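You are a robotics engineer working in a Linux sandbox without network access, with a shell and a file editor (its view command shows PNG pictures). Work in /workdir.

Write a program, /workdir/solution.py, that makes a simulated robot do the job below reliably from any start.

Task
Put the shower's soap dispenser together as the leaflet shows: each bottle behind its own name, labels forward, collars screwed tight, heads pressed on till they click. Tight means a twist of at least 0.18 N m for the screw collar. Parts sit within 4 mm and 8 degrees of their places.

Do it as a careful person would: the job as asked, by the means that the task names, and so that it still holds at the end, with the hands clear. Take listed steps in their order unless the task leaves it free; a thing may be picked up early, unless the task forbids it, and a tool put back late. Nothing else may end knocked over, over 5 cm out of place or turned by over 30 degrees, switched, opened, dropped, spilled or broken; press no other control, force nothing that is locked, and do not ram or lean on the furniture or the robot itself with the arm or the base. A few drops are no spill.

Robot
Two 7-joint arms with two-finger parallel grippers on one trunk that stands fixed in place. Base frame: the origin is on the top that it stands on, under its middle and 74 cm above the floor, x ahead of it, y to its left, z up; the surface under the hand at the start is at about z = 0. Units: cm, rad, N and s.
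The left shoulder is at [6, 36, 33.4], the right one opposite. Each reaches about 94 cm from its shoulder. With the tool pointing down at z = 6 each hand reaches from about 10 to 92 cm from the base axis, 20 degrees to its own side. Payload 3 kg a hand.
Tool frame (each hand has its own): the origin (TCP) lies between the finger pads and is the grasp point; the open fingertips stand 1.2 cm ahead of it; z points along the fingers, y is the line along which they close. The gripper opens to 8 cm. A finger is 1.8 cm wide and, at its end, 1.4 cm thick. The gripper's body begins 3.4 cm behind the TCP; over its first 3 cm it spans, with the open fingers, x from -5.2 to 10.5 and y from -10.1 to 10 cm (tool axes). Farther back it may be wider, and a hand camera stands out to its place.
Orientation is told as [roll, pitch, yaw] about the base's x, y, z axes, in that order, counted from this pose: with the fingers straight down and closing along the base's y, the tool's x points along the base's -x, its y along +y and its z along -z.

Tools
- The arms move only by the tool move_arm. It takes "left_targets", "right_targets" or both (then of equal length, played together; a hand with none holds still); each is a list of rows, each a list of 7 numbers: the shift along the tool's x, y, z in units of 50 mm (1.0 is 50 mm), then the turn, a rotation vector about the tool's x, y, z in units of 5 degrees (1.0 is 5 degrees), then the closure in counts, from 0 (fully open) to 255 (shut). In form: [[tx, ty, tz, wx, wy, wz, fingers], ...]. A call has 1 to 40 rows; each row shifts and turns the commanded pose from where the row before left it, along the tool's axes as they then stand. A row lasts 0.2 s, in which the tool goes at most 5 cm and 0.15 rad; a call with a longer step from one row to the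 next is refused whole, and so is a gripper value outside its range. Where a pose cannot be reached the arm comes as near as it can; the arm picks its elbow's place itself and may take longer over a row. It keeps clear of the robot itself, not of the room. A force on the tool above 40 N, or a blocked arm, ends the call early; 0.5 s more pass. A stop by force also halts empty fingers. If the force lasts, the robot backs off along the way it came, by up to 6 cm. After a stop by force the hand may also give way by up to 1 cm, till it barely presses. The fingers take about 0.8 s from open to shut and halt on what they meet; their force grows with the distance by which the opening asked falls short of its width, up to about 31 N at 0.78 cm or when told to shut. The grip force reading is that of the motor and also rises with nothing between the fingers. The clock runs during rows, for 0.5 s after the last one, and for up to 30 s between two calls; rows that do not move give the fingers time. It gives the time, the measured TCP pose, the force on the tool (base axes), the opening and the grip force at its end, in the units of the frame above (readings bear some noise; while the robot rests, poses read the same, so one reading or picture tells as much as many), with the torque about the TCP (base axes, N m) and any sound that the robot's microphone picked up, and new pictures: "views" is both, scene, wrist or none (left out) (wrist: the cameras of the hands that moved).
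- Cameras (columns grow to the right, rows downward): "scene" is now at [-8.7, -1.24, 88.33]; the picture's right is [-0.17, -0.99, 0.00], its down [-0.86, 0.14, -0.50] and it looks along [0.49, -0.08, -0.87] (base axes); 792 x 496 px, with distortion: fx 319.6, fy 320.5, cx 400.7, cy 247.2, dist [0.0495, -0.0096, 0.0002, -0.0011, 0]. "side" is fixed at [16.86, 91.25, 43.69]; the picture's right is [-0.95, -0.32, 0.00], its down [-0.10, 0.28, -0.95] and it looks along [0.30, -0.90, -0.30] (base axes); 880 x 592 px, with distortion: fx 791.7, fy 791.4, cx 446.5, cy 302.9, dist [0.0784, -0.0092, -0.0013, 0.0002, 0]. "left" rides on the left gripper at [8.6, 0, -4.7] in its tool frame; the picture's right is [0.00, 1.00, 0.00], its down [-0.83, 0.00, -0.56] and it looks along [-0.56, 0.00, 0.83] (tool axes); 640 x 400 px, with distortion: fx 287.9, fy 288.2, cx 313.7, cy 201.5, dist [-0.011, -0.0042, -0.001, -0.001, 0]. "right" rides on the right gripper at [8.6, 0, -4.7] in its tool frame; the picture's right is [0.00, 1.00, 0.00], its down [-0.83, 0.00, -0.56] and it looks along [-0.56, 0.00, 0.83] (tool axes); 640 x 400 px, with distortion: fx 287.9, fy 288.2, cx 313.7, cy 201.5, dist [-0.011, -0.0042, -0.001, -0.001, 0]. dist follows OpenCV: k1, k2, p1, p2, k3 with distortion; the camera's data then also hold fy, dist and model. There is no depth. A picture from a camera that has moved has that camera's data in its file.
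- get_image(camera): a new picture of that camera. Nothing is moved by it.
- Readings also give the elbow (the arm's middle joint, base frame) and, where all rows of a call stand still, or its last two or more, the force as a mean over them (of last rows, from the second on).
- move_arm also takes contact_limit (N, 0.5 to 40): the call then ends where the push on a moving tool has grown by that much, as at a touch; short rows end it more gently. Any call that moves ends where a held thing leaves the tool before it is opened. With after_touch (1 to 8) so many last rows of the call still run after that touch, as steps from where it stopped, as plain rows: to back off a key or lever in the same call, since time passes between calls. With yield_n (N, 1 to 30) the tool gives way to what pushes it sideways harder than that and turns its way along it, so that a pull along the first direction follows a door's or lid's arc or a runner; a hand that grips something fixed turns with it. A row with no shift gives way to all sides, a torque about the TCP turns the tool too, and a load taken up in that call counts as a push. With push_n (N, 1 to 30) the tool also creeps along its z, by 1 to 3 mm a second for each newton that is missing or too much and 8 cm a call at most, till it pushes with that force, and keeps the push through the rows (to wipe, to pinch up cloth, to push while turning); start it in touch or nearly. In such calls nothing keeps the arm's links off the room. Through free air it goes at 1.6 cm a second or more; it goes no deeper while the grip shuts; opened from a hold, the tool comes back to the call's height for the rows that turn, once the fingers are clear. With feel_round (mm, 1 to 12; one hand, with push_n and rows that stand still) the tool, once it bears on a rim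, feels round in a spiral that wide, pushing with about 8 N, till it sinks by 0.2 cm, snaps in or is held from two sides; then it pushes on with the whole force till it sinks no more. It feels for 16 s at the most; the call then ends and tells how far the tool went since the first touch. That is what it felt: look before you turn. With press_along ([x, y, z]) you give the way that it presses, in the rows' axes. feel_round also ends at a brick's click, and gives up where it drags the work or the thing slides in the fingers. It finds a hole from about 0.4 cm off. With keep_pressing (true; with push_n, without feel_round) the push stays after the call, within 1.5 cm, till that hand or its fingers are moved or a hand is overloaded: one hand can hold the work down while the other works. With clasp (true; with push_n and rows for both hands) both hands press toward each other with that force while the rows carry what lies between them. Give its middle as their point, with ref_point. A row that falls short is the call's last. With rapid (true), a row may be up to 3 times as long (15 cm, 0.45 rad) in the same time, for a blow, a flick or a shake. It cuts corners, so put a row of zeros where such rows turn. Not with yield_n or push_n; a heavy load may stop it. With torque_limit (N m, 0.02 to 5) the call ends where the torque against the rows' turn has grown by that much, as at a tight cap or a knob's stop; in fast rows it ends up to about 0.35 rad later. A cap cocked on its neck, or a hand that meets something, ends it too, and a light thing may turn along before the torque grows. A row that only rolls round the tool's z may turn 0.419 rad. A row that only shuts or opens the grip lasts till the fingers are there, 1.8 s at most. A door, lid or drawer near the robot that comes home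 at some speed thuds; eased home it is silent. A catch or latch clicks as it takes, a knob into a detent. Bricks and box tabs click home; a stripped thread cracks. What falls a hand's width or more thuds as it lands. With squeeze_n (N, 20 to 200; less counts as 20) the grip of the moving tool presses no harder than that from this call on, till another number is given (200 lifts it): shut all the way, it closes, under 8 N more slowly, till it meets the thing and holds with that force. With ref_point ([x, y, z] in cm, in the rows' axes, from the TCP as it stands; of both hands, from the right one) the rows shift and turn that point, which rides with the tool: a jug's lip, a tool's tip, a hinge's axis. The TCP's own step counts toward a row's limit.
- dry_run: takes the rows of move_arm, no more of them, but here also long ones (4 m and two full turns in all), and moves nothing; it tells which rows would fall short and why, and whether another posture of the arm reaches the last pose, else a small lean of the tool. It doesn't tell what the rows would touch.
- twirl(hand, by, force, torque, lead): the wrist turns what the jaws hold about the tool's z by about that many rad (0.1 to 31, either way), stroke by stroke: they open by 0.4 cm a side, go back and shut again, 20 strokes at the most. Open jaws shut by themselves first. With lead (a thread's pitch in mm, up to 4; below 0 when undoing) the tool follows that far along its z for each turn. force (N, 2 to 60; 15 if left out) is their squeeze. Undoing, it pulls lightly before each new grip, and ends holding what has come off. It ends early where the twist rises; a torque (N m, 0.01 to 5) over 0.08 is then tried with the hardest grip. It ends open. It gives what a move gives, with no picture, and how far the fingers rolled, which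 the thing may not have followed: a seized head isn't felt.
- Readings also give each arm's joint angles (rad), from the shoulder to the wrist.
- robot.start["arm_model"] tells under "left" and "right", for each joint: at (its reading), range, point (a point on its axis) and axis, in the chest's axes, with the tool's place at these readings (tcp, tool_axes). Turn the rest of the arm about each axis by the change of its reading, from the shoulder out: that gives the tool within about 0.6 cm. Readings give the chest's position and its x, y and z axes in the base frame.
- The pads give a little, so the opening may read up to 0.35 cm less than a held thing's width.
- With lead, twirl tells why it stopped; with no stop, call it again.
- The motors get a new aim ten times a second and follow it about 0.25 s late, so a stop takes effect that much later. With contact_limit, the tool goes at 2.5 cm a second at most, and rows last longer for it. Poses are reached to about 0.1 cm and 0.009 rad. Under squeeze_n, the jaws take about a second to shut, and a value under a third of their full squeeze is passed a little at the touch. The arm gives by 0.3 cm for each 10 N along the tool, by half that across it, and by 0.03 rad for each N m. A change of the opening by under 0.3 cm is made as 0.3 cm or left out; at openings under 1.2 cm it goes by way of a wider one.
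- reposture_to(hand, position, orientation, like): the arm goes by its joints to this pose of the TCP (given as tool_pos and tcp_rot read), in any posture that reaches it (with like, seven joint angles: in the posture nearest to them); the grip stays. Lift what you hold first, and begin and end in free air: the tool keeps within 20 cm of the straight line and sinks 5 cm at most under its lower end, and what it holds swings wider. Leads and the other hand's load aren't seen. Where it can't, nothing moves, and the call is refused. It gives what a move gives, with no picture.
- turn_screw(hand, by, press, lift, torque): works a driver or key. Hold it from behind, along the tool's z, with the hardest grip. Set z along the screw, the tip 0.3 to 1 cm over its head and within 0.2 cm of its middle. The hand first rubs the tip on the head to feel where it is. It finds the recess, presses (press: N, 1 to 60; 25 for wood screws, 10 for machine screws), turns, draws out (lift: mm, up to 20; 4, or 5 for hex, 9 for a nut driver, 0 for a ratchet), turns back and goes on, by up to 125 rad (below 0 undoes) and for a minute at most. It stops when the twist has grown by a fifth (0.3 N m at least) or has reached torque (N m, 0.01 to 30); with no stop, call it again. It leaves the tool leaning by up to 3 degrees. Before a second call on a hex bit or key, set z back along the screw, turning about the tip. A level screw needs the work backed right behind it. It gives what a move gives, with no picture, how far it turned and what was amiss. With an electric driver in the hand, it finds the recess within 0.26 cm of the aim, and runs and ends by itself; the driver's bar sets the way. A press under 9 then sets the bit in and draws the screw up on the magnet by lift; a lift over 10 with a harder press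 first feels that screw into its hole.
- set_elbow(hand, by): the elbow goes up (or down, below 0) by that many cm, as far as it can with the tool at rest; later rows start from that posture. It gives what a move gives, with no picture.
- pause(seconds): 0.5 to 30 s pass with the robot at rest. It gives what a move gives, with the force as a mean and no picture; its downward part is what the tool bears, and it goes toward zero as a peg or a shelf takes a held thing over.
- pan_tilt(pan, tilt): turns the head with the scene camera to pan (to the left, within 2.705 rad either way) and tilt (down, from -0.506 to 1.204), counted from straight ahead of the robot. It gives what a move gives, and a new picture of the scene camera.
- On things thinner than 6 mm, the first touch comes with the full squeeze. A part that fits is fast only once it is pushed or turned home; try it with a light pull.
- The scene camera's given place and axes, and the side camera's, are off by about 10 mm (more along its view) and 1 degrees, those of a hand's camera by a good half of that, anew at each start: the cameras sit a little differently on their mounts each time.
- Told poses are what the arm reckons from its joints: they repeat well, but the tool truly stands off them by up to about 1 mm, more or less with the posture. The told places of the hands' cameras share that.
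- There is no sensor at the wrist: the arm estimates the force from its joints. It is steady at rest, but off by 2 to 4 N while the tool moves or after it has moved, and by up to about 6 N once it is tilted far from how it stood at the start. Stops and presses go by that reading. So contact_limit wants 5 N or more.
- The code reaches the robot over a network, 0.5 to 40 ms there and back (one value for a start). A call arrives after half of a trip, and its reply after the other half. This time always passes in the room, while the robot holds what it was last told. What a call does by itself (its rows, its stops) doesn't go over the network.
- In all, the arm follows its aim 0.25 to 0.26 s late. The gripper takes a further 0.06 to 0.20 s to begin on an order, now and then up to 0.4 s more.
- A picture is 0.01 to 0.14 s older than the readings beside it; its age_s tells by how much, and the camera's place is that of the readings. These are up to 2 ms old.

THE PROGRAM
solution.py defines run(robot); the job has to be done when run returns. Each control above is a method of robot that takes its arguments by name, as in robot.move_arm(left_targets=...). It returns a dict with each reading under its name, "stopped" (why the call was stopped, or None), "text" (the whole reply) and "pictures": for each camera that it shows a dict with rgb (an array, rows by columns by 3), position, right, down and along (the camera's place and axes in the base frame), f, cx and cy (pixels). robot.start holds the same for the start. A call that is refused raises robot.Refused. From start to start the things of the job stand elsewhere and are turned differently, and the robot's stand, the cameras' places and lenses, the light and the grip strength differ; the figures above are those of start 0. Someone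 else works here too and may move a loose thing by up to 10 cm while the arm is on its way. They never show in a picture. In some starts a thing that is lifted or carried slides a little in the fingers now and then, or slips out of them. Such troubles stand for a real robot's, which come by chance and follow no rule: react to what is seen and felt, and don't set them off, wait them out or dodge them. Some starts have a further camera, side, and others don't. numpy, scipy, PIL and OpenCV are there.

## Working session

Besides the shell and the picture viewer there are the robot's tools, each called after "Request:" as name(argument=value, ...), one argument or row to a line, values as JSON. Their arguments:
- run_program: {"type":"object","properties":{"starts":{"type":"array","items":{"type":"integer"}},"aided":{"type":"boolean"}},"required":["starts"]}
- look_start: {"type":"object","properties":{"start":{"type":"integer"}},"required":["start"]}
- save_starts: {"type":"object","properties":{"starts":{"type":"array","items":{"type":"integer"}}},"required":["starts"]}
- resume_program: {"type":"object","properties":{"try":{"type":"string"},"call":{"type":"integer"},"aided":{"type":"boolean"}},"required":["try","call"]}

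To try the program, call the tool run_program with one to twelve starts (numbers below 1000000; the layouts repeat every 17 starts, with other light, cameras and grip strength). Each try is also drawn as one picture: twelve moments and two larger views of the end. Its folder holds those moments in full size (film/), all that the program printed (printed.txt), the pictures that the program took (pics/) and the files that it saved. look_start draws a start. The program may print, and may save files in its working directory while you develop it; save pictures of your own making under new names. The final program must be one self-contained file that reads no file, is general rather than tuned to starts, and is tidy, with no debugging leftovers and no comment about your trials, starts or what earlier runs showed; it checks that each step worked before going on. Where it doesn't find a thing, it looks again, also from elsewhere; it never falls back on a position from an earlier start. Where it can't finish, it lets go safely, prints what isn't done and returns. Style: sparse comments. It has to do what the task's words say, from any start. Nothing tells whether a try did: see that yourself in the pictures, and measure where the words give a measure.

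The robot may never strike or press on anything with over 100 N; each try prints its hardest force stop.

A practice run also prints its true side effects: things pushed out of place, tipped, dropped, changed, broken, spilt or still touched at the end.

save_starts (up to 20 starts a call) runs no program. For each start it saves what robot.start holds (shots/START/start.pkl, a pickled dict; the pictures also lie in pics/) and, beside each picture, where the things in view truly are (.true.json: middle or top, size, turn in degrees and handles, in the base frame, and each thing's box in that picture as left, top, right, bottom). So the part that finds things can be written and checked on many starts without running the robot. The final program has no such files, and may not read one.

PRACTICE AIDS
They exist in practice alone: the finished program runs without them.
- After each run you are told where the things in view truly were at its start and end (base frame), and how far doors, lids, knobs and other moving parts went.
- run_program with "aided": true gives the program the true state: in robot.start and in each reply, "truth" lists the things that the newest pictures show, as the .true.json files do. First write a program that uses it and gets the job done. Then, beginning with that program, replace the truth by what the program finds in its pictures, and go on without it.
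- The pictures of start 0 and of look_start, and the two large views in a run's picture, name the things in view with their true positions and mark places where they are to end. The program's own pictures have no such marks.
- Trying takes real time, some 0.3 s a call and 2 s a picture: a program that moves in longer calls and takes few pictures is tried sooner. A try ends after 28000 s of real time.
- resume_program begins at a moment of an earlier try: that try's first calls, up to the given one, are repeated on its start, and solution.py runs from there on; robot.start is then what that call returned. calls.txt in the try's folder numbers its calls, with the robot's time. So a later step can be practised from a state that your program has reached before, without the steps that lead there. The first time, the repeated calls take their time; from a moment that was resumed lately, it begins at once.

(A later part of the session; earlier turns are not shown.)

```bash
cd /workdir && cat dev/b_motion.py
```

```text
# ---------------------------------------------------------------- moving

MOUNT = frame(8.57, 0.0, -4.81, pitch=-34.23) @ frame(yaw=90)
TOUCH, GIVE = 6.0, 0.03
HEIGHTS = {"leaflet": 27.0, "bottle": 13.5, "tray": 6.0, "collar": 6.0, "head": 6.0}
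CRUISES = (0, 14, 18, 22, 26, 30, 35, 40, 46, 52)
SEEDS = [(0.0, 0.0), (0.7, 0.0), (-0.7, 0.0), (0.0, 1.3), (0.0, -1.3)]
SCATTER = np.random.default_rng(0).uniform(-1, 1, (300, 7))


class Stuck(Exception):
    """The job cannot go on."""


class Slipped(Exception):
    """A step has failed, and has to be begun again."""


def crowding(gap):
    return np.where(gap > 0, 1 / (np.abs(gap) + 0.3) - 0.3, np.inf)


def vantages(target, distance, yaws, leans):
    """Tool poses from which the hand's camera looks at the target."""
    poses = np.array([pointing(0, 0, 0, yaw, lean) for yaw, lean in product(yaws, leans)])
    cameras = poses @ MOUNT
    return shifted(poses, np.asarray(target) - distance * cameras[:, :3, 2] - cameras[:, :3, 3])


class Rig:
    """The robot, its latest readings and what is known of the room."""

    def __init__(self, robot):
        self.robot, self.reading, self.things, self.last_seen = robot, robot.start, [], {}
        self.clicks, self.knocks = 0, 0
        self.wall = find_wall([View(picture) for camera, picture in robot.start["pictures"].items() if camera != "side"])
        self.arms = [Arm(self, "left", 1), Arm(self, "right", -1)]

    def call(self, control, **arguments):
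        reply = getattr(self.robot, control)(**arguments)
        if "left_tool_pos" in reply:
            self.reading = reply
        self.clicks += "snap" in str(reply.get("heard"))
        if "passed its limit" in str(reply.get("stopped")):
            self.knocks += 1
            if self.knocks > 2:
                raise Stuck("the arm keeps meeting something that has not been seen")
        return reply

    def solids(self, *but):
        fixed = [(block, np.eye(4)) for block in FIXTURES] + [(WALL, frame(self.wall))]
        return fixed + [solid for thing in self.things if thing not in but for solid in thing.solids()]

    def loose(self, *but):
        return [thing for thing in self.things if thing.base is None and thing.place is not None and thing not in but]

    def lose(self, thing):
        self.last_seen[thing] = thing.pose
        thing.set(None)

    def unknown_height(self):
        """How high the things may reach whose places are not known."""
        return max([HEIGHTS.get(thing.kind, 18.6) for thing in self.things if thing.pose is None], default=0.0)

    def obstacles(self, *but):
        height = self.unknown_height()
        return self.solids(*but) + [(Block(84, 125, 0, height, x=40), np.eye(4))] * (height > 0)

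    def other(self, arm):
        return self.arms[arm is self.arms[0]]


class Arm:
    def __init__(self, rig, name, side):
        self.rig, self.name, self.chain = rig, name, Chain(rig.robot.start, name)
        self.closure, self.setbacks = 0, []
        self.load, self.load_width, self.fix = None, 0.0, np.eye(4)
        self.home = pointing(20.0, side * 88.0, 45.0, side * 75.0)
        self.home_posture = self.chain.solve(self.home[None], self.chain.guess(self.home[None]))[0][0]

    def read(self, key):
        return self.rig.reading[f"{self.name}_{key}"]

    @property
    def pose(self):
        roll, pitch, yaw = np.degrees(self.read("tcp_rot"))
        return frame(*self.read("tool_pos"), yaw, pitch, roll) @ DOWN

    @property
    def joints(self):
        return np.array(self.read("joint angles"))

    @property
    def width(self):
        return self.read("width")

    def hand_gaps(self, poses, width, solids, loaded=False):
        blocks = PALM + fingers(width)
        skin = [PALM_SKIN] + [block.skin(0.9) for block in fingers(width)]
        if loaded and self.load:
            skin.append(carry(self.load.place, self.load.skin))
        hand = carry_all(poses, np.vstack(skin))
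        tips = carry_all(inv(poses), np.vstack([carry(T, block.tips) for block, T in solids]))
        return np.min([clearance(hand, 0.0, solids), 10 * (hand[..., 2].min(1) - 0.1),
                       clearance(tips, 0.0, [(block, np.eye(4)) for block in blocks])], 0)

    def arm_gaps(self, postures, solids, other_posture):
        balls, radii = self.chain.balls(postures)
        own, own_radii = self.chain.balls(postures, whole=True)
        theirs, their_radii = self.rig.other(self).chain.balls(other_posture[None], whole=True)
        to_other = np.linalg.norm(own[:, :, None] - theirs, axis=-1) - own_radii[:, None] - their_radii
        return np.min([clearance(balls, radii, solids), to_other.min((1, 2)) - 3, (balls[..., 2] - radii).min(1)], 0)

    def aloft(self, T, height, slope=0.5):
        """Poses taken up to that height, toward where the arm is at ease and away from the head's post."""
        rise = np.maximum(height - T[..., 2, 3:], 0.0)
        way = (T[..., :3, 3] - 12 * T[..., :3, 2] - self.chain.points[0]) * [1, 1, 0]
        radius = np.linalg.norm(way, axis=-1, keepdims=True)
        spare = np.clip(radius, 36, min(self.rig.wall - 18, 66)) - radius
        ahead = np.clip(22 - np.linalg.norm(T[..., :2, 3], axis=-1, keepdims=True), 0, slope * rise)
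        return shifted(T, rise * UP + ahead * (1, 0, 0) + unit(way) * np.clip(spare, -slope * rise, slope * rise))

    def rate(self, poses, width, solids, rise=0.0, height=0.0, least=0.2):
        """The cost of each pose, reached from a height and straight down at last, and the posture to start in."""
        near = raised(poses, rise)
        top, parked = self.aloft(near, height), self.rig.other(self).home_posture
        path = [raised(poses, z) for z in np.linspace(0, rise, int(np.ceil(rise / 3.5)) + 1)]
        path += [near + f * (top - near) for f in (0.3, 0.65, 1.0) if (top != near).any()]
        room = np.where(np.linalg.norm(poses[:, :3, 3] - self.chain.points[1], axis=1) < 97, least + 3.0, 0.0)
        for stage in path:
            ok = room > least
            if ok.any():
                room[ok] = np.minimum(room[ok], self.hand_gaps(stage[ok], width, solids))
        costs, postures = np.full(len(poses), np.inf), np.zeros((len(poses), 7))
        for seed in SEEDS:
            left = np.flatnonzero((room > least) & (costs > 0.8))
            if len(left):
                q, cost, gap = self.chain.guess(poses[left], *seed), 0.0, least + 3.0
                for stage, rounds in ((poses, 22), (near, 8), (top, 8)):
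                    q, strain = self.chain.solve(stage[left], q, rounds)
                    cost, gap = cost + strain / 2, np.minimum(gap, self.arm_gaps(q, solids, parked))
                cost = cost + crowding(gap - least)
                better = cost < costs[left] - 0.05
                costs[left[better]], postures[left[better]] = cost[better], q[better]
        for failed in self.setbacks:
            costs += 6 * np.exp(-((poses - failed)[:, :3] ** 2 * [2, 2, 2, 0.05]).sum((1, 2)))
        return costs + crowding(room - least), postures

    def rows(self, path):
        steps = inv(path[:-1]) @ path[1:]
        turns = Rotation.from_matrix(steps[:, :3, :3]).as_rotvec(degrees=True)
        return [[*row, self.closure] for row in (np.c_[steps[:, :3, 3], turns] / 5).tolist()]

    def send(self, rows, **options):
        return self.rig.call("move_arm", **{f"{self.name}_targets": rows}, **options)

    def still(self, count):
        return count * [[0.0] * 6 + [self.closure]]

    def look(self):
        reply = self.send(self.still(2), views="wrist")
        self.check_load()
        return View(reply["pictures"][self.name], self)

    def arrive(self, goal, reply):
        self.check_load(reply)
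        distance, angle = apart(goal, self.pose)
        return not reply["stopped"] and distance < 0.7 and angle < 3

    def check_load(self, reply=None):
        if self.load and (self.width < self.load_width / 2 or reply and "left the tool" in str(reply["stopped"])):
            thing, self.load = self.load, None
            self.rig.lose(thing)
            self.grip(self.load_width + RELEASE)
            raise Slipped(f"the {thing.name} has slipped out of the {self.name} hand")

    def line(self, goal, step=4.0, **options):
        rows = self.rows(between(self.pose, goal, step))
        for first in range(0, len(rows), 40):
            reply = self.send(rows[first:first + 40], **options)
            if reply["stopped"]:
                break
        return self.arrive(goal, reply)

    def approach(self, goal):
        """Go straight there; slowly and ready to stop where the hand passes close by something."""
        gaps = self.hand_gaps(between(self.pose, goal, 1.0), self.width, self.rig.solids(self.load))
        return self.line(goal, 2.5) if gaps.min() > 0.8 else self.line(goal, 0.5, contact_limit=2 * TOUCH)

    def rise(self, height, step=3.0):
        return self.line(raised(self.pose, height), step)

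    def lower(self, depth, step=0.5):
        """Go down gently; True if nothing was met."""
        return self.line(raised(self.pose, -depth), step, contact_limit=TOUCH)

    def push(self, depth):
        """Aim that much lower, whatever is met."""
        self.check_load(self.send(self.rows(between(self.pose, raised(self.pose, -depth), 0.2))))

    def can_reach(self, *goals):
        rows = [row for a, b in zip((self.pose, *goals), goals) for row in self.rows(between(a, b, 4.0))]
        if len(rows) > 40:
            rows = self.rows(np.array([self.pose, *goals]))
        return "fall short" not in self.rig.call("dry_run", **{f"{self.name}_targets": rows})["text"]

    def grip(self, width):
        self.closure = int(round(np.clip(255 * (1 - width / 8.0), 0, 255)))
        self.send(self.still(1))

    def room(self, tools, postures):
        """The least gap that the arm and its load leave along a way."""
        solids, other = self.rig.obstacles(self.load), self.rig.other(self).joints
        return min(self.hand_gaps(tools, self.width, solids, True).min(), self.arm_gaps(postures, solids, other).min() + 0.7)

    def route(self, goal, posture, lowest):
        """The lowest clear way, if there is any: straight up, across by the joints, straight down."""
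        routes = []
        for slope, height in product((0.5, 1.5), [height for height in CRUISES if height >= min(lowest, CRUISES[-1])]):
            ends = np.array([self.aloft(self.pose, height, slope), self.aloft(goal, height, slope)])
            (first, last), strain = self.chain.solve(ends, np.array([self.joints, posture]))
            if ends[0, 2, 3] < self.pose[2, 3] + 0.3:
                first, strain[0] = self.joints, 0.0
            if np.isfinite(strain).all():
                legs = np.vstack([np.linspace(self.pose, ends[0], 7)[1:], np.linspace(goal, ends[1], 7)[1:]])
                seeds = np.vstack([np.linspace(self.joints, first, 7)[1:], np.linspace(posture, last, 7)[1:]])
                swing = np.linspace(first, last, 31)
                across = self.room(self.chain.forward(swing)[2], swing)
                upright = self.room(legs, self.chain.solve(legs, seeds, 6)[0])
                routes.append((min(across, 3.6 + 4 * min(upright - 0.5, 0)), height, ends, swing))
                if routes[-1][0] > 3.5:
                    break
        return max([route for route in routes if route[0] > 0.8], key=lambda route: route[0], default=[0])[1:]

    def swing(self, postures, goal):
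        """Follow the postures in stretches that are nearly straight, so that the arm takes no other way."""
        tools = self.chain.forward(postures)[2]
        places, middle = tools[:, :3, 3], len(postures) // 2
        bow = np.linalg.norm(places - np.linspace(places[0], places[-1], len(places)), axis=1).max()
        if middle > 3 and (bow > 15 or places[:, 2].min() < places[[0, -1], 2].min() - 3.5):
            return self.swing(postures[:middle + 1], tools[middle]) and self.swing(postures[middle:], goal)
        turn = Rotation.from_matrix((goal @ DOWN)[:3, :3]).as_euler("xyz")
        try:
            reply = self.rig.call("reposture_to", hand=self.name, position=goal[:3, 3].tolist(),
                                  orientation=turn.tolist(), like=postures[-1].tolist())
        except self.rig.robot.Refused:
            return False
        return self.arrive(goal, reply)

    def back_off(self):
        """Go straight up till the hand, and what it holds, is clear of the things."""
        poses = np.array([raised(self.pose, height) for height in range(16)])
        gaps = self.hand_gaps(poses, self.width, self.rig.solids(self.load), True)
        height = np.minimum(gaps, 1.0).argmax()
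        if height:
            self.rise(height, 1.5)

    def sidestep(self, needed):
        """Get out of a spot with less room than is needed, by a short move to where there is more."""
        ways = [np.zeros(3)] + [frame(yaw=yaw)[:3, :3] @ (4.0, 0.0, up) for yaw in ROUND for up in (0.5, 3.0)]
        poses, solids = np.array([shifted(self.pose, way) for way in ways]), self.rig.solids(self.load)
        postures, strain = self.chain.solve(poses, self.joints)
        gaps = np.minimum(self.hand_gaps(poses, self.width, solids, True),
                          self.arm_gaps(postures, solids, self.rig.other(self).joints))
        merits = np.minimum(gaps, 6) - np.minimum(strain, 20) / 4
        return merits[0] < min(needed, merits.max()) and self.line(poses[merits.argmax()], 0.5, contact_limit=2 * TOUCH)

    def unwind(self, posture):
        """Where no way leads straight up, get higher by the joints, and nearer to that posture."""
        offers = np.clip(self.joints + SCATTER, self.chain.low + 0.3, self.chain.high - 0.3)
        heights = self.chain.forward(offers)[2][:, 2, 3]
        for offer in sorted(offers[(heights > self.pose[2, 3] + 10) & (heights < 40)], key=lambda q: np.abs(q - posture).sum()):
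            postures = np.linspace(self.joints, offer, 21)
            tools = self.chain.forward(postures)[2]
            if self.room(tools, postures) > 2.5:
                return self.swing(postures, tools[-1])
        return False

    def travel(self, goal, posture):
        self.rig.other(self).park()
        self.cross(goal, posture)

    def surface(self):
        """Come up from among things whose places are not known."""
        skin = np.vstack([PALM_SKIN, [0, 0, 1.5]] + ([carry(self.load.place, self.load.skin)] if self.load else []))
        lack = self.rig.unknown_height() + 3 - carry(self.pose, skin)[:, 2].min()
        if self.rig.unknown_height() and lack > 0:
            self.line(self.aloft(self.pose, self.pose[2, 3] + lack), 3.0)

    def cross(self, goal, posture):
        """Where the arm will not swing across, it tries from higher up, and at last goes by a straight line."""
        self.surface()
        lowest = 0
        for last_try in 5 * [False] + [True]:
            way = self.route(goal, posture, lowest)
            if not way and (self.sidestep(6.0) or self.unwind(posture)):
< truncated lines 299-320 >
...(postures - self.joints).sum(1)
        for best in np.argsort(costs)[:3]:
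            if np.isfinite(costs[best]):
                try:
                    self.travel(poses[best], postures[best])
                    return True
                except Slipped as trouble:
                    print(trouble)
        return False

    def park(self):
        if apart(self.pose, self.home)[0] > 8:
            self.cross(self.home, self.home_posture)


# ---------------------------------------------------------------- choosing a grasp

# How far a thing is lifted straight up when taken, and lowered straight down into its place.
LIFT = {"tray": 4.0, "bottle": 7.0, "pump": 13.0, "collar": 3.5, "head": 3.5, "stand": 4.0}
ENTRY = {"tray": 2.6, "bottle": 4.4, "pump": 12.3, "collar": 5.8, "head": 1.8, "stand": 0.0}
RELEASE, RETREAT, HOVER = 1.0, 6.0, 15.0
ANY_TURN, ROUND, LEANS = range(0, 360, 15), np.arange(0, 360, 30), (0, 15, 30, 45, -15, -30)
# The tilts at which a thing may be let go on the table. A small one tips the rest of the way by itself.
TIPPED = (0, 15, 30, 45, 90, 100, 110, 180)
STOPS = {"tray": (0,), "bottle": (0, 90), "pump": (85,), "collar": TIPPED, "head": TIPPED, "stand": (0,)}
Grasps = namedtuple("Grasps", "tools widths costs alike firm leftover")
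Plan = namedtuple("Plan", "cost arm grasp width posture direct stop")


@cache
def grasps(kind, fallen):
    """Tool poses in the thing's frame. Those that hold it alike, by its symmetry, share a number.

    leftover is the tilt that remains when the hand has turned it as far as the table lets it."""
    if kind == "tray":
        groups = [([(x, 0, 2.3, 0), (-x, 0, 2.3, 180)], 3.8, cost) for x, cost in ((-3, 0), (-5, 1), (0, 4), (3, 5))]
    elif kind == "stand":
        groups = [([(0, 0, 11.7, yaw)], 4.4, 0.0) for yaw in (0, 180)]
    elif kind == "bottle":
        heights = (9.6, 8.0, 5.5, 3.0, 1.3) if fallen else (9.6, 10.3)
        groups = [([(0, 0, z, yaw)], 5.0, abs(z - 9.6)) for z in heights for yaw in (0, 90, 180, 270)]
    elif kind == "head":
        z = 1.1 if fallen else 1.5
        groups = [([(0, 0, z, 90 + off)], 2.15, abs(abs(off) - 15) / 40) for off in (0, 15, -15, 30, -30)]
        groups += [([(0, 0, z, 270 + off)], 2.15, 0.5 + abs(off) / 15) for off in (0, 15, -15, 30, -30)]
        groups += [([(0, -1.53, z + 0.2, yaw + off)], 5.2, 2 + abs(off) / 10) for off in (0, 10, -10) for yaw in (0, 180)]
    else:
        z, width = (2.4, 1.12) if kind == "pump" else (0.95 if fallen else 1.7, 3.35)
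        groups = [([(0, 0, z, yaw) for yaw in ANY_TURN], width, 0.0)]
    leans, rows = range(-180, 180, 9) if fallen else LEANS, []
    for number, (lean, (spots, width, cost)) in enumerate(product(leans, groups)):
        for x, y, z, yaw in spots:
            height = z + HOLES[0][2, 3] * (kind == "pump")
            leftover = max(0, lean - min(53 + 4 * height, 90), -lean - min(18 + 5 * height, 58))
            strain = (min(abs(lean), 75) / (50 if fallen else 20 if lean > 0 else 12)) ** 2
            rows.append((pointing(x, y, z, yaw, lean), width, cost + strain, number, y == 0, leftover))
    return Grasps(*(np.array(column) for column in zip(*rows)))


def widening(thing):
    """By how much the fingers open beyond the thing's width to take it."""
    return 1.2 if thing.fallen else 2.2


def off_floor(tools, floor):
    """The tool poses, lifted where the fingertips would meet the floor."""
    tips = tools[:, 2, 3] + 1.2 * tools[:, 2, 2] - 0.9 * np.abs(tools[:, 2, 0])
    return shifted(tools, np.clip(floor + 0.28 - tips, 0, 0.9)[:, None] * UP)


def tools_at(thing, pose):
    return off_floor(pose @ grasps(thing.kind, thing.fallen).tools, thing.floor(pose))


class Planner:
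    def __init__(self, rig, caddy):
        self.rig, self.caddy, self.boxed_in = rig, caddy, None

    def options(self, thing, pose, taking, *but):
        """For each arm, the cost and the hovering posture of each grasp of the thing at that pose."""
        every, others, tools = grasps(thing.kind, thing.fallen), self.rig.solids(thing, *but), tools_at(thing, pose)
        solids = others + [(block, pose) for block in thing.shape if block.solid]
        rise, play = (LIFT[thing.kind], widening(thing)) if taking else (max(ENTRY[thing.kind], RETREAT), RELEASE)
        skin, usable, found = carry(pose, thing.skin)[::3], (every.firm | taking) & (tools[:, 2, 2] < -0.45), []
        for arm in self.rig.arms:
            cost, postures = np.full(len(tools), np.inf), np.zeros((len(tools), 7))
            for width in set(every.widths[usable]):
                some = usable & (every.widths == width)
                cost[some], postures[some] = arm.rate(tools[some], width + play, solids, rise, HOVER)
            eyes = arm.aloft(raised(tools, rise), HOVER) if taking else raised(tools, ENTRY[thing.kind])
            for i in np.flatnonzero(np.isfinite(cost)):
                cost[i] += 3 * hidden(skin, (eyes[i] @ MOUNT)[:3, 3], others).mean() ** 2
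            found.append((cost, postures))
        return found

    def match(self, thing, takes, puts, stop=None):
        """The best grasp for both taking and putting; stop is where the thing then stands, short of its goal."""
        every, plans = grasps(thing.kind, thing.fallen), []
        i, j = np.nonzero(every.alike[:, None] == every.alike)
        for arm, (take, first), (put, last) in zip(self.rig.arms, takes, puts):
            total = (take + every.costs)[i] + put[j] + 0.12 * np.abs(first[i] - last[j]).sum(1)
            a, b = i[total.argmin()], j[total.argmin()]
            grasp = inv(thing.pose) @ tools_at(thing, thing.pose)[a]
            end = None if stop is None else stop @ every.tools[b] @ inv(every.tools[a])
            plans.append(Plan(total.min(), arm, grasp, every.widths[a], first[a], stop is None, end))
        return min(plans, key=lambda plan: plan.cost)

    def free_spots(self, thing):
        """Places on the table with room for the thing and a hand, and by how much each falls short of the best."""
        spots = np.array([(x, y, 2.0) for x in range(22, 60, 3) for y in range(-45, 46, 3)])
        spared = [(disc(24, 0, 4), frame(*other.body.mean(0)[:2])) for other in self.rig.loose(thing) if other is self.boxed_in]
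        room = clearance(spots[:, None], 0.0, self.rig.solids(thing) + spared) - np.abs(thing.skin[:, :2]).max()
        merit = np.minimum(room, 11) - 0.12 * np.abs(spots[:, 1]) - 0.1 * np.abs(spots[:, 0] - 38)
        chosen = []
        for i in np.argsort(-merit):
            if room[i] > 2 and all(np.linalg.norm(spots[i, :2] - spot) > 9 for spot, _ in chosen):
                chosen.append((spots[i, :2], merit.max() - merit[i]))
        return chosen[:6]

    def detour(self, thing, takes, puts=None):
        """The way to a free spot on the table, at the cost of going on from there to the goal, if there is one."""
        if thing.fallen:
            ends = [(6 + grasps(thing.kind, True).leftover / 4, postures) for _, postures in takes]
            return self.match(thing, takes, ends)._replace(direct=False)
        plans = [self.match(thing, takes, takes)._replace(cost=np.inf)]
        for spot, _ in self.free_spots(thing) * (thing.kind != "pump"):
            for yaw in range(0, {"tray": 180, "collar": 1, "stand": 1}.get(thing.kind, 360), 60):
                stop = frame(*spot, 0.0, yaw_of(thing.pose) + yaw)
                there = self.options(thing, stop, True)
                plan = self.match(thing, takes, there, stop)
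                plans.append(plan._replace(cost=plan.cost + 2 + (self.match(thing, there, puts).cost if puts else 0)))
            if min(plan.cost for plan in plans) < (np.inf if puts else 9):
                break
        return min(plans, key=lambda plan: plan.cost)

    def plan(self, things, goal):
        """The easiest of these like things to take to the goal (with none: to stand on a free spot), and the way."""
        plans, tried = [], []
        for thing in sorted(things, key=lambda thing: thing.fallen):
            takes = self.options(thing, thing.pose, True)
            stand_up_first = goal is None or thing.fallen and thing.kind in ("collar", "head")
            puts = None if stand_up_first else self.options(thing, goal, False)
            plans.append((self.match(thing, takes, puts) if puts else self.detour(thing, takes), thing))
            tried.append((self.match(thing, takes, takes).cost, thing, takes, puts))
            if plans[-1][0].cost < 4.5:
                break
        _, thing, takes, puts = min(tried, key=lambda entry: entry[0])
        if puts and min(plan.cost for plan, _ in plans) > 10:
            plans.append((self.detour(thing, takes, puts), thing))
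        plan, thing = min(plans, key=lambda entry: entry[0].cost)
        return thing, plan

    def pinch(self, thing, *but):
        """How the fingers get round a small thing's body from any side at all, only to bring it into the open."""
        if thing.kind not in ("collar", "head"):
            return None
        body, plans = thing.body, []
        ways = list(product(ANY_TURN, (0, 15, 30, 42, -12, -24), (0.0, 0.6, -0.6)))
        tools = np.array([shifted(pointing(*body.mean(0), yaw, lean), x * frame(yaw=yaw)[:3, 0]) for yaw, lean, x in ways])
        tools, widths = off_floor(tools, thing.floor(thing.pose)), np.ptp(tools[:, :3, 1] @ body.T, axis=1).round(1)
        for arm, width in product(self.rig.arms, set(widths[widths + widening(thing) < 8])):
            some = tools[widths == width]
            costs, postures = arm.rate(some, width + widening(thing), self.rig.solids(*but), LIFT[thing.kind], HOVER)
            costs += 3 * width + 3 * np.linalg.norm(some[:, :3, 3] - body.mean(0), axis=1)
            best = costs.argmin()
            plans.append(Plan(costs[best], arm, inv(thing.pose) @ some[best], width, postures[best], False, None))
        return min((plan for plan in plans if np.isfinite(plan.cost)), key=lambda plan: plan.cost, default=None)

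    def hindrances(self, thing):
        """The loose things but for which a hand could take the thing, or else all near it, if it cannot even be shoved."""
        def gap(other):
            return clearance(thing.body[None], 0.0, other.solids())[0]

        laden, self.boxed_in = [other.base for other in self.rig.things], thing
        near = sorted((other for other in self.rig.loose(thing, *laden) if other.kind in LIFT and gap(other) < 20), key=gap)
        for count in range(1, min(len(near), 3) + 1):
            takes = self.options(thing, thing.pose, True, *near[:count])
            if np.isfinite(self.match(thing, takes, takes).cost) or self.pinch(thing, *near[:count]):
                return near[:count][::-1]
        near = [other for other in near if gap(other) < 13]
        return [] if not near or self.shove(thing) else near

    def ways_out(self, thing, headings):
        """The slides along these headings that leave the thing easier to get at, and their costs, the best first."""
        skin, others, lengths, ways = carry(thing.pose, thing.skin), self.rig.solids(thing), np.arange(22.0), []
        for heading in headings:
            path = np.outer(lengths, frame(yaw=heading)[:3, 0])
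            rooms = clearance(skin + path[:, None], 0.0, others)
            remote = np.linalg.norm((thing.body.mean(0) + path - (42, 0, 0)) * (1, 0.3, 0), axis=1)
            costs = 0.2 * lengths + 0.4 * np.maximum(remote, 12) - 2 * np.minimum(rooms, 7)
            costs -= 20 * np.minimum(np.minimum.accumulate(rooms) + 0.3, 0)
            if costs.min() < costs[0] - 1:
                ways.append((path[costs.argmin()], costs.min()))
        return sorted(ways, key=lambda way: way[1])

    def shove(self, thing):
        """How shut fingertips best move a thing to where there is room, or a tray back onto its floor: from behind or on top."""
        others, middle, plan = self.rig.solids(thing), thing.body.mean(0), (np.inf,)

        def beyond(start, way, gap):
            line = start + np.outer(np.arange(0, 16, 0.1), way)
            return line[::-1][(clearance(line[::-1, None], 0.0, thing.solids()) < gap).argmax()]

        yaws = yaw_of(self.caddy.pose) + np.array(ANY_TURN)
        turns = np.array([pointing(0, 0, 0, yaw, lean) @ frame(z=-1.2) for yaw in yaws for lean in (0, 25, 45, -14, -26)])
        topple = thing.kind == "tray" and on_side(thing.pose)
        skimming = shifted(turns, (thing.floor(thing.pose) + (2.5 if topple else 0.3) + 1.5 * np.abs(turns[:, 2, :1])) * UP)
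        ways = [(-3 * unit(thing.pose[:3, 2] * (1, 1, 0)), 0.0)] if topple else self.ways_out(thing, yaws)
        choices = [(shifted(turns, beyond(middle, UP, 0.0) - 0.7 * UP), others, ways, 20.0)]
        for (way, cost), gap, aside in product(ways, (1.6, 3.0), (0.0, 0.9, -0.9)):
            start = beyond(middle + aside * np.cross(unit(way), UP), -unit(way), gap) * (1, 1, 0)
            choices.append((shifted(skimming, start), self.rig.solids(), [(way + gap * unit(way), cost)], gap + 3 * abs(aside)))
        for (tools, solids, ways, extra), arm in product(choices, self.rig.arms):
            if ways and extra + ways[0][1] < plan[0]:
                costs, postures = arm.rate(tools, 0.0, solids, RETREAT, HOVER, least=0.1)
                costs += extra + 10 * (1 + tools[:, 2, 2])
                for i, (way, cost) in product(np.argsort(costs)[:4], ways):
                    if costs[i] + cost < plan[0]:
                        onward = arm.rate(np.linspace(tools[i], shifted(tools[i], way), 9), 0.0, others, least=0.1)[0]
                        rival = costs[i] + cost + onward.max(), arm, tools[i], postures[i], way
                        plan = rival if rival[0] < plan[0] else plan
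        return plan[1:]

    def rests(self, thing, stop):
        """Poses on free spots at which the held thing may be let go, and their costs."""
        closing, skin = unit(inv(thing.place)[:3, 1] * [1, 1, 0]), np.vstack([PALM_SKIN, fingers(1.0)[0].corners])
        rests, solids = [(stop, -9.0)] * (stop is not None), self.rig.solids(thing)
        turns = [(twist(np.r_[0, 0, 0, np.radians(tilt) * closing]), abs(tilt) / 4)
                 for tilt in {side * tilt for tilt in STOPS[thing.kind] for side in (1, -1)}]
        for turn, cost in turns + [(shifted(thing.pose, -thing.pose[:3, 3]), 50.0)]:
            lie = thing.resting(turn)
            tool = lie @ inv(thing.place)
            drop = max(0.4 - carry(tool, skin)[:, 2].min(), 0.0)
            if drop < 1.5 and tool[2, 2] < (0.1 if tool[2, 3] > 5 else -0.4):
                rests += [(frame(*spot, drop, yaw) @ lie, cost + 3 * drop + lack)
                          for spot, lack in self.free_spots(thing) for yaw in ANY_TURN[::2]]
        # What has to be laid down is easiest to take again with its top toward the robot.
        return [(pose, cost + 2 * pose[0, 2]) for pose, cost in rests
                if clearance(carry(pose, thing.skin)[None], 0.0, solids)[0] > 1]
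```

```bash
cd /workdir && cat dev/dbg.py; cat dev/show.py; cat dev/ed.py; cat ev.sh sum.sh
```

```text
"""Development wrapper: logs steps, views and (in aided runs) errors against the truth to log.txt / log.pkl."""
import pickle,time,traceback,numpy as np,lib,builtins,copy
def wrap(g,drops=(),column=False,seed=0,resume=None,loop=0,script=None):
    inner=g['run'];out=[];looks=[];S={}
    def log(*a):
        rig=S.get('rig');S['f'].write(f"[{rig.reading['time_s'] if rig else 0:6.1f} c{S['n']}] "+' '.join(str(x) for x in a)+'\n');S['f'].flush()
    def truth_err(thing,pose):
        T=S['rig'].reading.get('truth') or S.get('truth')
        if not T or pose is None: return ''
        c=[t for t in lib.true_things(g,T) if t.name==thing.name]
        if not c: return ''
        t=min(c,key=lambda t:np.linalg.norm((t.pose-pose)[:3,3]));tn=g['TURNS'].get(t.kind,360)
        if t.kind=='bottle' and thing in S['scene'].faced: tn=360
        d=(pose-t.pose)[:3,3];y=(g['yaw_of'](pose)-g['yaw_of'](t.pose)+tn/2)%tn-tn/2
        return f"err {d[0]:.2f} {d[1]:.2f} {d[2]:.2f} yaw {y:.1f} tilt {t.tilt}/{np.degrees(np.arccos(np.clip(pose[2,2],-1,1))):.1f}"
    def patch(cls,name,show=None):
        f=getattr(cls,name)
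        def w(self,*a,**k):
            if show: log('>',name,show(self,*a,**k))
            return f(self,*a,**k)
        setattr(cls,name,w)
    Rig,Arm,Scene,Job=g['Rig'],g['Arm'],g['Scene'],g['Job']
    call=Rig.call
    def call2(self,control,**a):
        S['rig']=self;S['n']+=1
        try: r=call(self,control,**a)
        except Exception as e: log('REFUSED',control,str(e)[:200],{k:np.round(x,2).tolist() for k,x in a.items() if k in('position','orientation','like')},'from',self.reading.get(a.get('hand','')+'_joint angles'));raise
        if r.get('truth'): S['truth']=r['truth']
        if control=='twirl' or 'feel_round' in a or 'short' in r['text']:
            log('  TEXT',control,' / '.join(l for l in r['text'].split('\n') if not l.startswith(('left_','right_','chest','head pan','time_s','truth')))[:520],[r.get(h+'_joint angles') for h in('left','right') if a.get('hand')==h or h+'_targets' in a])
        if r.get('stopped') or r.get('heard') or control=='twirl' or 'feel_round' in a:
            h=a.get('hand') or ('left' if 'left_targets' in a else 'right')
            log('  ',control,h,'stopped:',str(r.get('stopped')).replace('stopped in','').replace('the force on the tool changed by as much as was asked','TOUCH').split(';')[0][:90],'heard:',r.get('heard'),r.get(h+'_tool_pos'),r.get(h+'_contact_force'),r.get(h+'_width'))
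        return r
    Rig.call=call2
    look=Arm.look
    def look2(self):
        v=look(self);v.n=len(looks);r=self.rig.reading
        looks.append(dict(hand=self.name,pic=v.lens,reply={k:x for k,x in r.items() if k not in('pictures','text')},fix=self.fix,call=S['n'],fits=[],
            things=[(t.kind,t.colour,t.pose,type(t.base).__name__) for t in self.rig.things]))
        return v
    Arm.look=look2
    fit=g['fit']
    def fit2(thing,views,solids,guess,doubt,pivot=None):
        r=fit(thing,views,solids,guess,doubt,pivot)
        who=traceback.extract_stack(limit=5);who=[w.name for w in who]
        if thing.kind!='label' and len(views)==1 and 'candidates' not in who and 'calibrate' not in who:
            looks[views[0].n]['fits'].append((thing.kind,thing.colour,guess,doubt,pivot,r.pose,r.score))
            d=g['apart'](guess,r.pose)
            if thing.kind=='label': return r
            if 'turned' in who and doubt[4]==6 and r.score<.6: return r
            if 'review' not in who or r.score<.6: log(f"    v{views[0].n} {[w for w in who[:-1] if w not in('place','<listcomp>')][-1]} {thing.name} s{r.score:.2f} n{r.seen} moved {d[0]:.2f}/{d[1]:.1f}",truth_err(thing,r.pose))
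        return r
    g['fit']=fit2
    init=Scene.__init__
    def init2(self,rig): init(self,rig);S['scene']=self;S['rig']=rig;log('WALL',rig.wall)
    Scene.__init__=init2
    patch(Job,'take',lambda s,t,p,*a:f"{t.name} {p.arm.name} cost {p.cost:.1f} at {t.pose[:3,3].round(1)} lean {np.degrees(np.arccos(min(1,-(t.pose@p.grasp)[2,2]))):.0f} tilt {g['tilt_of'](t.pose):.0f} rel {np.degrees(np.arctan2(p.grasp[2,0],-p.grasp[2,2])):.0f} w {p.width} direct {p.direct}")
    arrive=Arm.arrive
    def arrive2(self,goal,reply):
        ok=arrive(self,goal,reply)
        if not ok and not reply['stopped']: log('  OFF',self.name,np.round(g['apart'](goal,self.pose),2),goal[:3,3].round(1),self.joints)
        return ok
    Arm.arrive=arrive2
    patch(Job,'put',lambda s,a,seats,*b:len(seats));patch(Scene,'examine',lambda s,t,p:f"{t.name} {p[:3,3].round(1)} tilt {g['tilt_of'](p):.0f}");patch(Job,'screw',lambda s,*a:'')
    patch(Job,'release',lambda s,a,goal,*b:f"tcp z {a.pose[2,3]:.2f} over seat {a.load.pose[2,3]-goal[2,3]:.2f} tilt {g['tilt_of'](goal):.0f} floor {a.load.floor(goal):.1f}")
    patch(Scene,'search',lambda s,v,t,*a,**k:f"{len(v)} views {[x.name for x in t]}"+(str([(u['name'],u['centre'],u['yaw'],u['tilt']) for u in S.get('truth',[]) if any(x.kind in u['name'] and (x.colour or '') in u['name'] for x in t)]) if len(t)<3 else ''))
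    patch(Job,'shove',lambda s,t:f"{t.name} {t.pose[:3,3].round(1)}")
    patch(Arm,'unwind',lambda s,n:f"{s.name} {s.pose[:3,3].round(1)} {s.joints}");patch(Arm,'sidestep',lambda s,n:f"{s.name} {s.pose[:3,3].round(1)} {n}")
    patch(Rig,'lose',lambda s,t:f"{t.name} {t.pose[:3,3].round(1)}")
    lower=Arm.lower
    def lower2(self,depth,step=.5):
        z=self.pose[2,3];ok=lower(self,depth,step)
        if self.load and step<.3: log(f"  lowered {self.load.name} z {self.load.pose[2,3]:.2f} short {self.pose[2,3]-z+depth:.2f} F {self.read('contact_force')}")
        return ok
    Arm.lower=lower2
    push=Arm.push
    def push2(self,d):
        r=push(self,d);log(f"  push z {self.load.pose[2,3]:.2f} F {self.read('contact_force')}");return r
    Arm.push=push2
    search=Scene.search
    def search2(self,v,t,*a,**k):
        if not t: return
        search(self,v,t,*a,**k)
        for x in t:
            if k.get('fallen') and x.pose is not None: log('  FOUND',x.name,'centre',x.pivot(x.pose)[:3,3].round(1),'tilt',round(g['tilt_of'](x.pose)))
    Scene.search=search2
    face=Scene.face
    def face2(self,b,*a):
        was=b in self.faced;n=len(looks);r=face(self,b,*a)
        if not was: log('  FACE',b.name,r,'looks',len(looks)-n,truth_err(b,b.pose))
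        return r
    Scene.face=face2
    if drops:
        put=Job.put;done=set()
        def put2(self,arm,seats,base=None,under=()):
            t=arm.load
            if base is self.caddy and t.kind in drops and t.kind not in done:
                done.add(t.kind);rng=np.random.default_rng(int(1000*abs(self.rig.robot.start['left_tool_pos'][0]))+len(done)+seed);goal=base.pose@seats[0][0]
                f=rng.choice([0,0,0,0,rng.uniform(0,.5)]);T=arm.pose;h=max(0,(rng.uniform(4,15) if f==0 else 15 if t.kind in('bottle','tray') else 20)-t.floor(t.pose))
                if t.kind=='pump' and f==0: f=rng.uniform(.05,.35)
                arm.line(arm.aloft(T,T[2,3]+h));arm.line(g['shifted'](arm.pose,f*(goal-t.pose)[:3,3]*[1,1,0])@g['frame'](pitch=rng.uniform(-1,1)*(12 if t.kind in('bottle','pump','tray') else 35)))
                log('DROP',t.name,t.pose[:3,3].round(1),'f',round(f,2))
                arm.send([[0]*6+[int(255*(1-(arm.load_width+.6)/8))]]);arm.send([[0]*6+[255]]);arm.check_load()
            return put(self,arm,seats,base,under)
        Job.put=put2
    if column:
        def one(self):
            sc=self.scene;views=sc.survey();k=int(abs(self.rig.robot.start['left_tool_pos'][1])*100+seed)%3;W=g['WELLS']
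            self.persist(lambda:[sc.face(b,views) for b in sc.bottles.values()]);under=None
            self.fit_on([sc.tray],0.0,g['SLOT_Y'],g['TRAY_Z'])
            for kind,z in (('bottle','BOTTLE_Z'),('pump','PUMP_Z'),('collar','COLLAR_START'),('head','HEAD_END')):
                for j in range(3):
                    if kind=='bottle': k=(k+1)%3;t=sc.bottles[sc.order[k]]
                    else: t=getattr(sc,kind+'s')[(j+k)%3]
                    try:
                        t=self.fit_on([t],*W[k],g[z],*([pump] if kind=='head' else [under] if under else []));log('STAGE DONE',kind,j);break
                    except g['Stuck'] as e:
                        log('PRINT STAGE FAILED',kind,e)
                        if any(a.load for a in self.rig.arms): raise
                        for x in sc.lost(): self.rig.things.remove(x)
                if kind=='bottle': under=t
                if kind=='pump': pump=t
            log('COLUMN DONE')
        Job.run=one
    patch(Job,'make_room',lambda s,t:f"{t.name} {t.pose[:3,3].round(1)} tilt {g['tilt_of'](t.pose):.0f}")
    if loop:
        def looped(self):
            sc=self.scene;rig=self.rig;views=sc.survey();W=g['WELLS'];F=g['frame']
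            self.persist(lambda:[sc.face(b,views) for b in sc.bottles.values()])
            self.fit_on([sc.tray],0.0,g['SLOT_Y'],g['TRAY_Z']);bottles=self.fit_bottles()
            for w,b in zip(W,bottles): self.fit_on(sc.pumps,*w,g['PUMP_Z'],b)
            log('LOOP START');exec(open('/workdir/dev/x4.py').read(),dict(g,self=self,sc=sc,rig=rig,log=log,S=S,loop=loop,seed=seed))
        Job.run=looped
    if script:
        def scripted(self):
            sc=self.scene;sc.survey();log('LOOP START');exec(open('/workdir/dev/'+script).read(),dict(g,self=self,sc=sc,rig=self.rig,log=log,S=S,seed=seed))
        Job.run=scripted
    if resume and isinstance(resume[0],int):
        st=pickle.load(open(f'/workdir/shots/{resume[0]%17}/start.pkl','rb'))
        def fresh(self):
            sc=self.scene;rig=self.rig;T=lib.true_things(g,lib.layout(resume[0]%17));used=[];F=g['frame']
            for t in rig.things:
                c=[u for u in T if u.name==t.name and u not in used]
                if c: used.append(c[0]);t.set(c[0].pose)
            sc.tray.set(sc.caddy.pose@F(0,g['SLOT_Y'],g['TRAY_Z']),sc.caddy);sc.order=list(g['COLOURS'])
            for k,w in enumerate(g['WELLS']):
                for t,z in ((list(sc.bottles.values())[k],'BOTTLE_Z'),(sc.pumps[k],'PUMP_Z'),(sc.collars[k],'COLLAR_END'),(sc.heads[k],'HEAD_END')): t.set(sc.caddy.pose@F(*w,g[z]),sc.caddy)
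                sc.pumps[k].set(sc.pumps[k].pose,sc.collars[k]);sc.pumps[k].shape=sc.pumps[k].shape[3:]
            for a in rig.arms: a.closure=int(255*(1-min(a.width,8)/8))
            exec(resume[1],dict(g,self=self,sc=sc,rig=rig,log=log,S=S));log('RESUME DONE')
        Job.run=fresh
    elif resume:
        rn,n,code=resume;RL=pickle.load(open(f'/workdir/runs/{rn}/log.pkl','rb'));st=pickle.load(open(f'/workdir/shots/{int(rn.split("start")[1])%17}/start.pkl','rb'))
        def again(self):
            sc=self.scene;e=RL[n];rig=self.rig
            for a in rig.arms: a.fix=[x for x in RL[:n+1] if x['hand']==a.name][-1]['fix'];a.closure=int(255*(1-min(a.width,8)/8))
            for kind in set(t.kind for t in rig.things):
                for t in [t for t in rig.things if t.kind==kind][sum(x[0]==kind for x in e['things']):]: rig.things.remove(t)
            for t,(k,c,p,b) in zip(rig.things,e['things']): t.set(p)
            for t,(k,c,p,b) in zip(rig.things,e['things']):
                if b=='Thing': t.set(p,sc.stand if k=='pump' and p[2,3]<12.6 else sc.caddy)
            sc.order=list(g['COLOURS']);sc.faced=set(b for b in sc.bottles.values() if b.pose is not None and not b.fallen)
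            exec(code,dict(g,self=self,sc=sc,rig=rig,log=log,S=S));log('RESUME DONE')
        Job.run=again
    def run(robot):
        if resume:
            for k in st: robot.start.setdefault(k,st[k])
            robot.start['pictures']=st['pictures']
        S['f']=open('log.txt','w');S['n']=0;t0=time.process_time()
        def pr(*a):
            log('PRINT',*a)
            if 'ot done' in str(a[0]): builtins.print(*a)
        g['print']=pr
        try: inner(robot)
        except Exception: log(traceback.format_exc());builtins.print(traceback.format_exc()[-200:])
        finally:
            log('cpu',round(time.process_time()-t0));pickle.dump(looks,open('log.pkl','wb'))
    return run
"""show.py run:view[:x,y,w,h] ... -> v/a.png with the fits of that look"""
from lib import *
load_parts(globals(),'a_model','b_motion','c_vision','d_scene','e_job')
LOGS={}
def look(run,n):
    if run not in LOGS: LOGS[run]=pickle.load(open(glob.glob(f'/workdir/runs/{run}/log.pkl')[0],'rb'))
    e=LOGS[run][n];a=FakeArm(e['hand']);a.fix=e['fix'];a.width=e['reply'][e['hand']+'_width'];v=View(e['pic'],a);T=[]
    for k,c,p,b in e['things']:
        t=Thing(k,c);t.set(p);t.b=b;T.append(t)
    return v,T,e
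def mine(T,kind,colour,pose):
    return min((t for t in T if t.kind==kind and t.colour==colour and t.pose is not None),key=lambda t:np.linalg.norm((t.pose-pose)[:3,3]))
if __name__=='__main__':
    ims=[]
    for a in sys.argv[1:]:
        run,n,*box=a.split(':');v,T,e=look(run,int(n));items=[]
        for k,c,guess,doubt,pivot,pose,score in e['fits']:
            t=mine(T,k,c,guess);items.append((t,pose,[s for u in T if u is not t for s in u.solids()]))
        x,y,w=map(int,box[0].split(',')) if box else (0,0,640);sc=max(1,round(640/w))
        im=draw(globals(),v,items,sc)[y*sc:(y+w*5//8)*sc,x*sc:(x+w)*sc];ims.append(cv2.resize(im,(640,400)))
    sheet(ims,'/workdir/v/a.png',2 if len(ims)<5 else 3)
def sub(f, a, b, n=1):
    s=open(f).read()
    assert s.count(a)>=1, (f, a[:60])
    assert n!=1 or s.count(a)==1, (f, 'many', a[:60])
    open(f,'w').write(s.replace(a,b))
def between(f, a, z, b):
    s=open(f).read(); i=s.index(a); j=s.index(z,i) if z else len(s)
    open(f,'w').write(s[:i]+b+s[j:])
A,B,C,D,E=[f'/workdir/dev/{n}.py' for n in ('a_model','b_motion','c_vision','d_scene','e_job')]
G='/workdir/dev/dbg.py'
#!/bin/bash
# ev.sh run [width] [lines]: events
grep -E "PRINT|FOUND|DROP|> take|> (drag|shove)|> release|OFF|REFUSED|passed its limit|DONE|Error" /workdir/runs/$1/log.txt | grep -v "put down, to be" | cut -c1-${2:-130} | head -${3:-60}
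#!/bin/bash
# sum.sh NNN : unusual lines of each log
for d in /workdir/runs/$1_*; do echo "== $(basename $d) $(tail -1 $d/log.txt) feel:$(grep -c 'first touch' $d/log.txt) released:$(grep -c '> release' $d/log.txt)"; grep -E "PRINT|REFUSED|OFF|> lose|Error|force on the tool (was|rose|exce)" $d/log.txt | cut -c1-${2:-150} | head -${3:-8}; done
```

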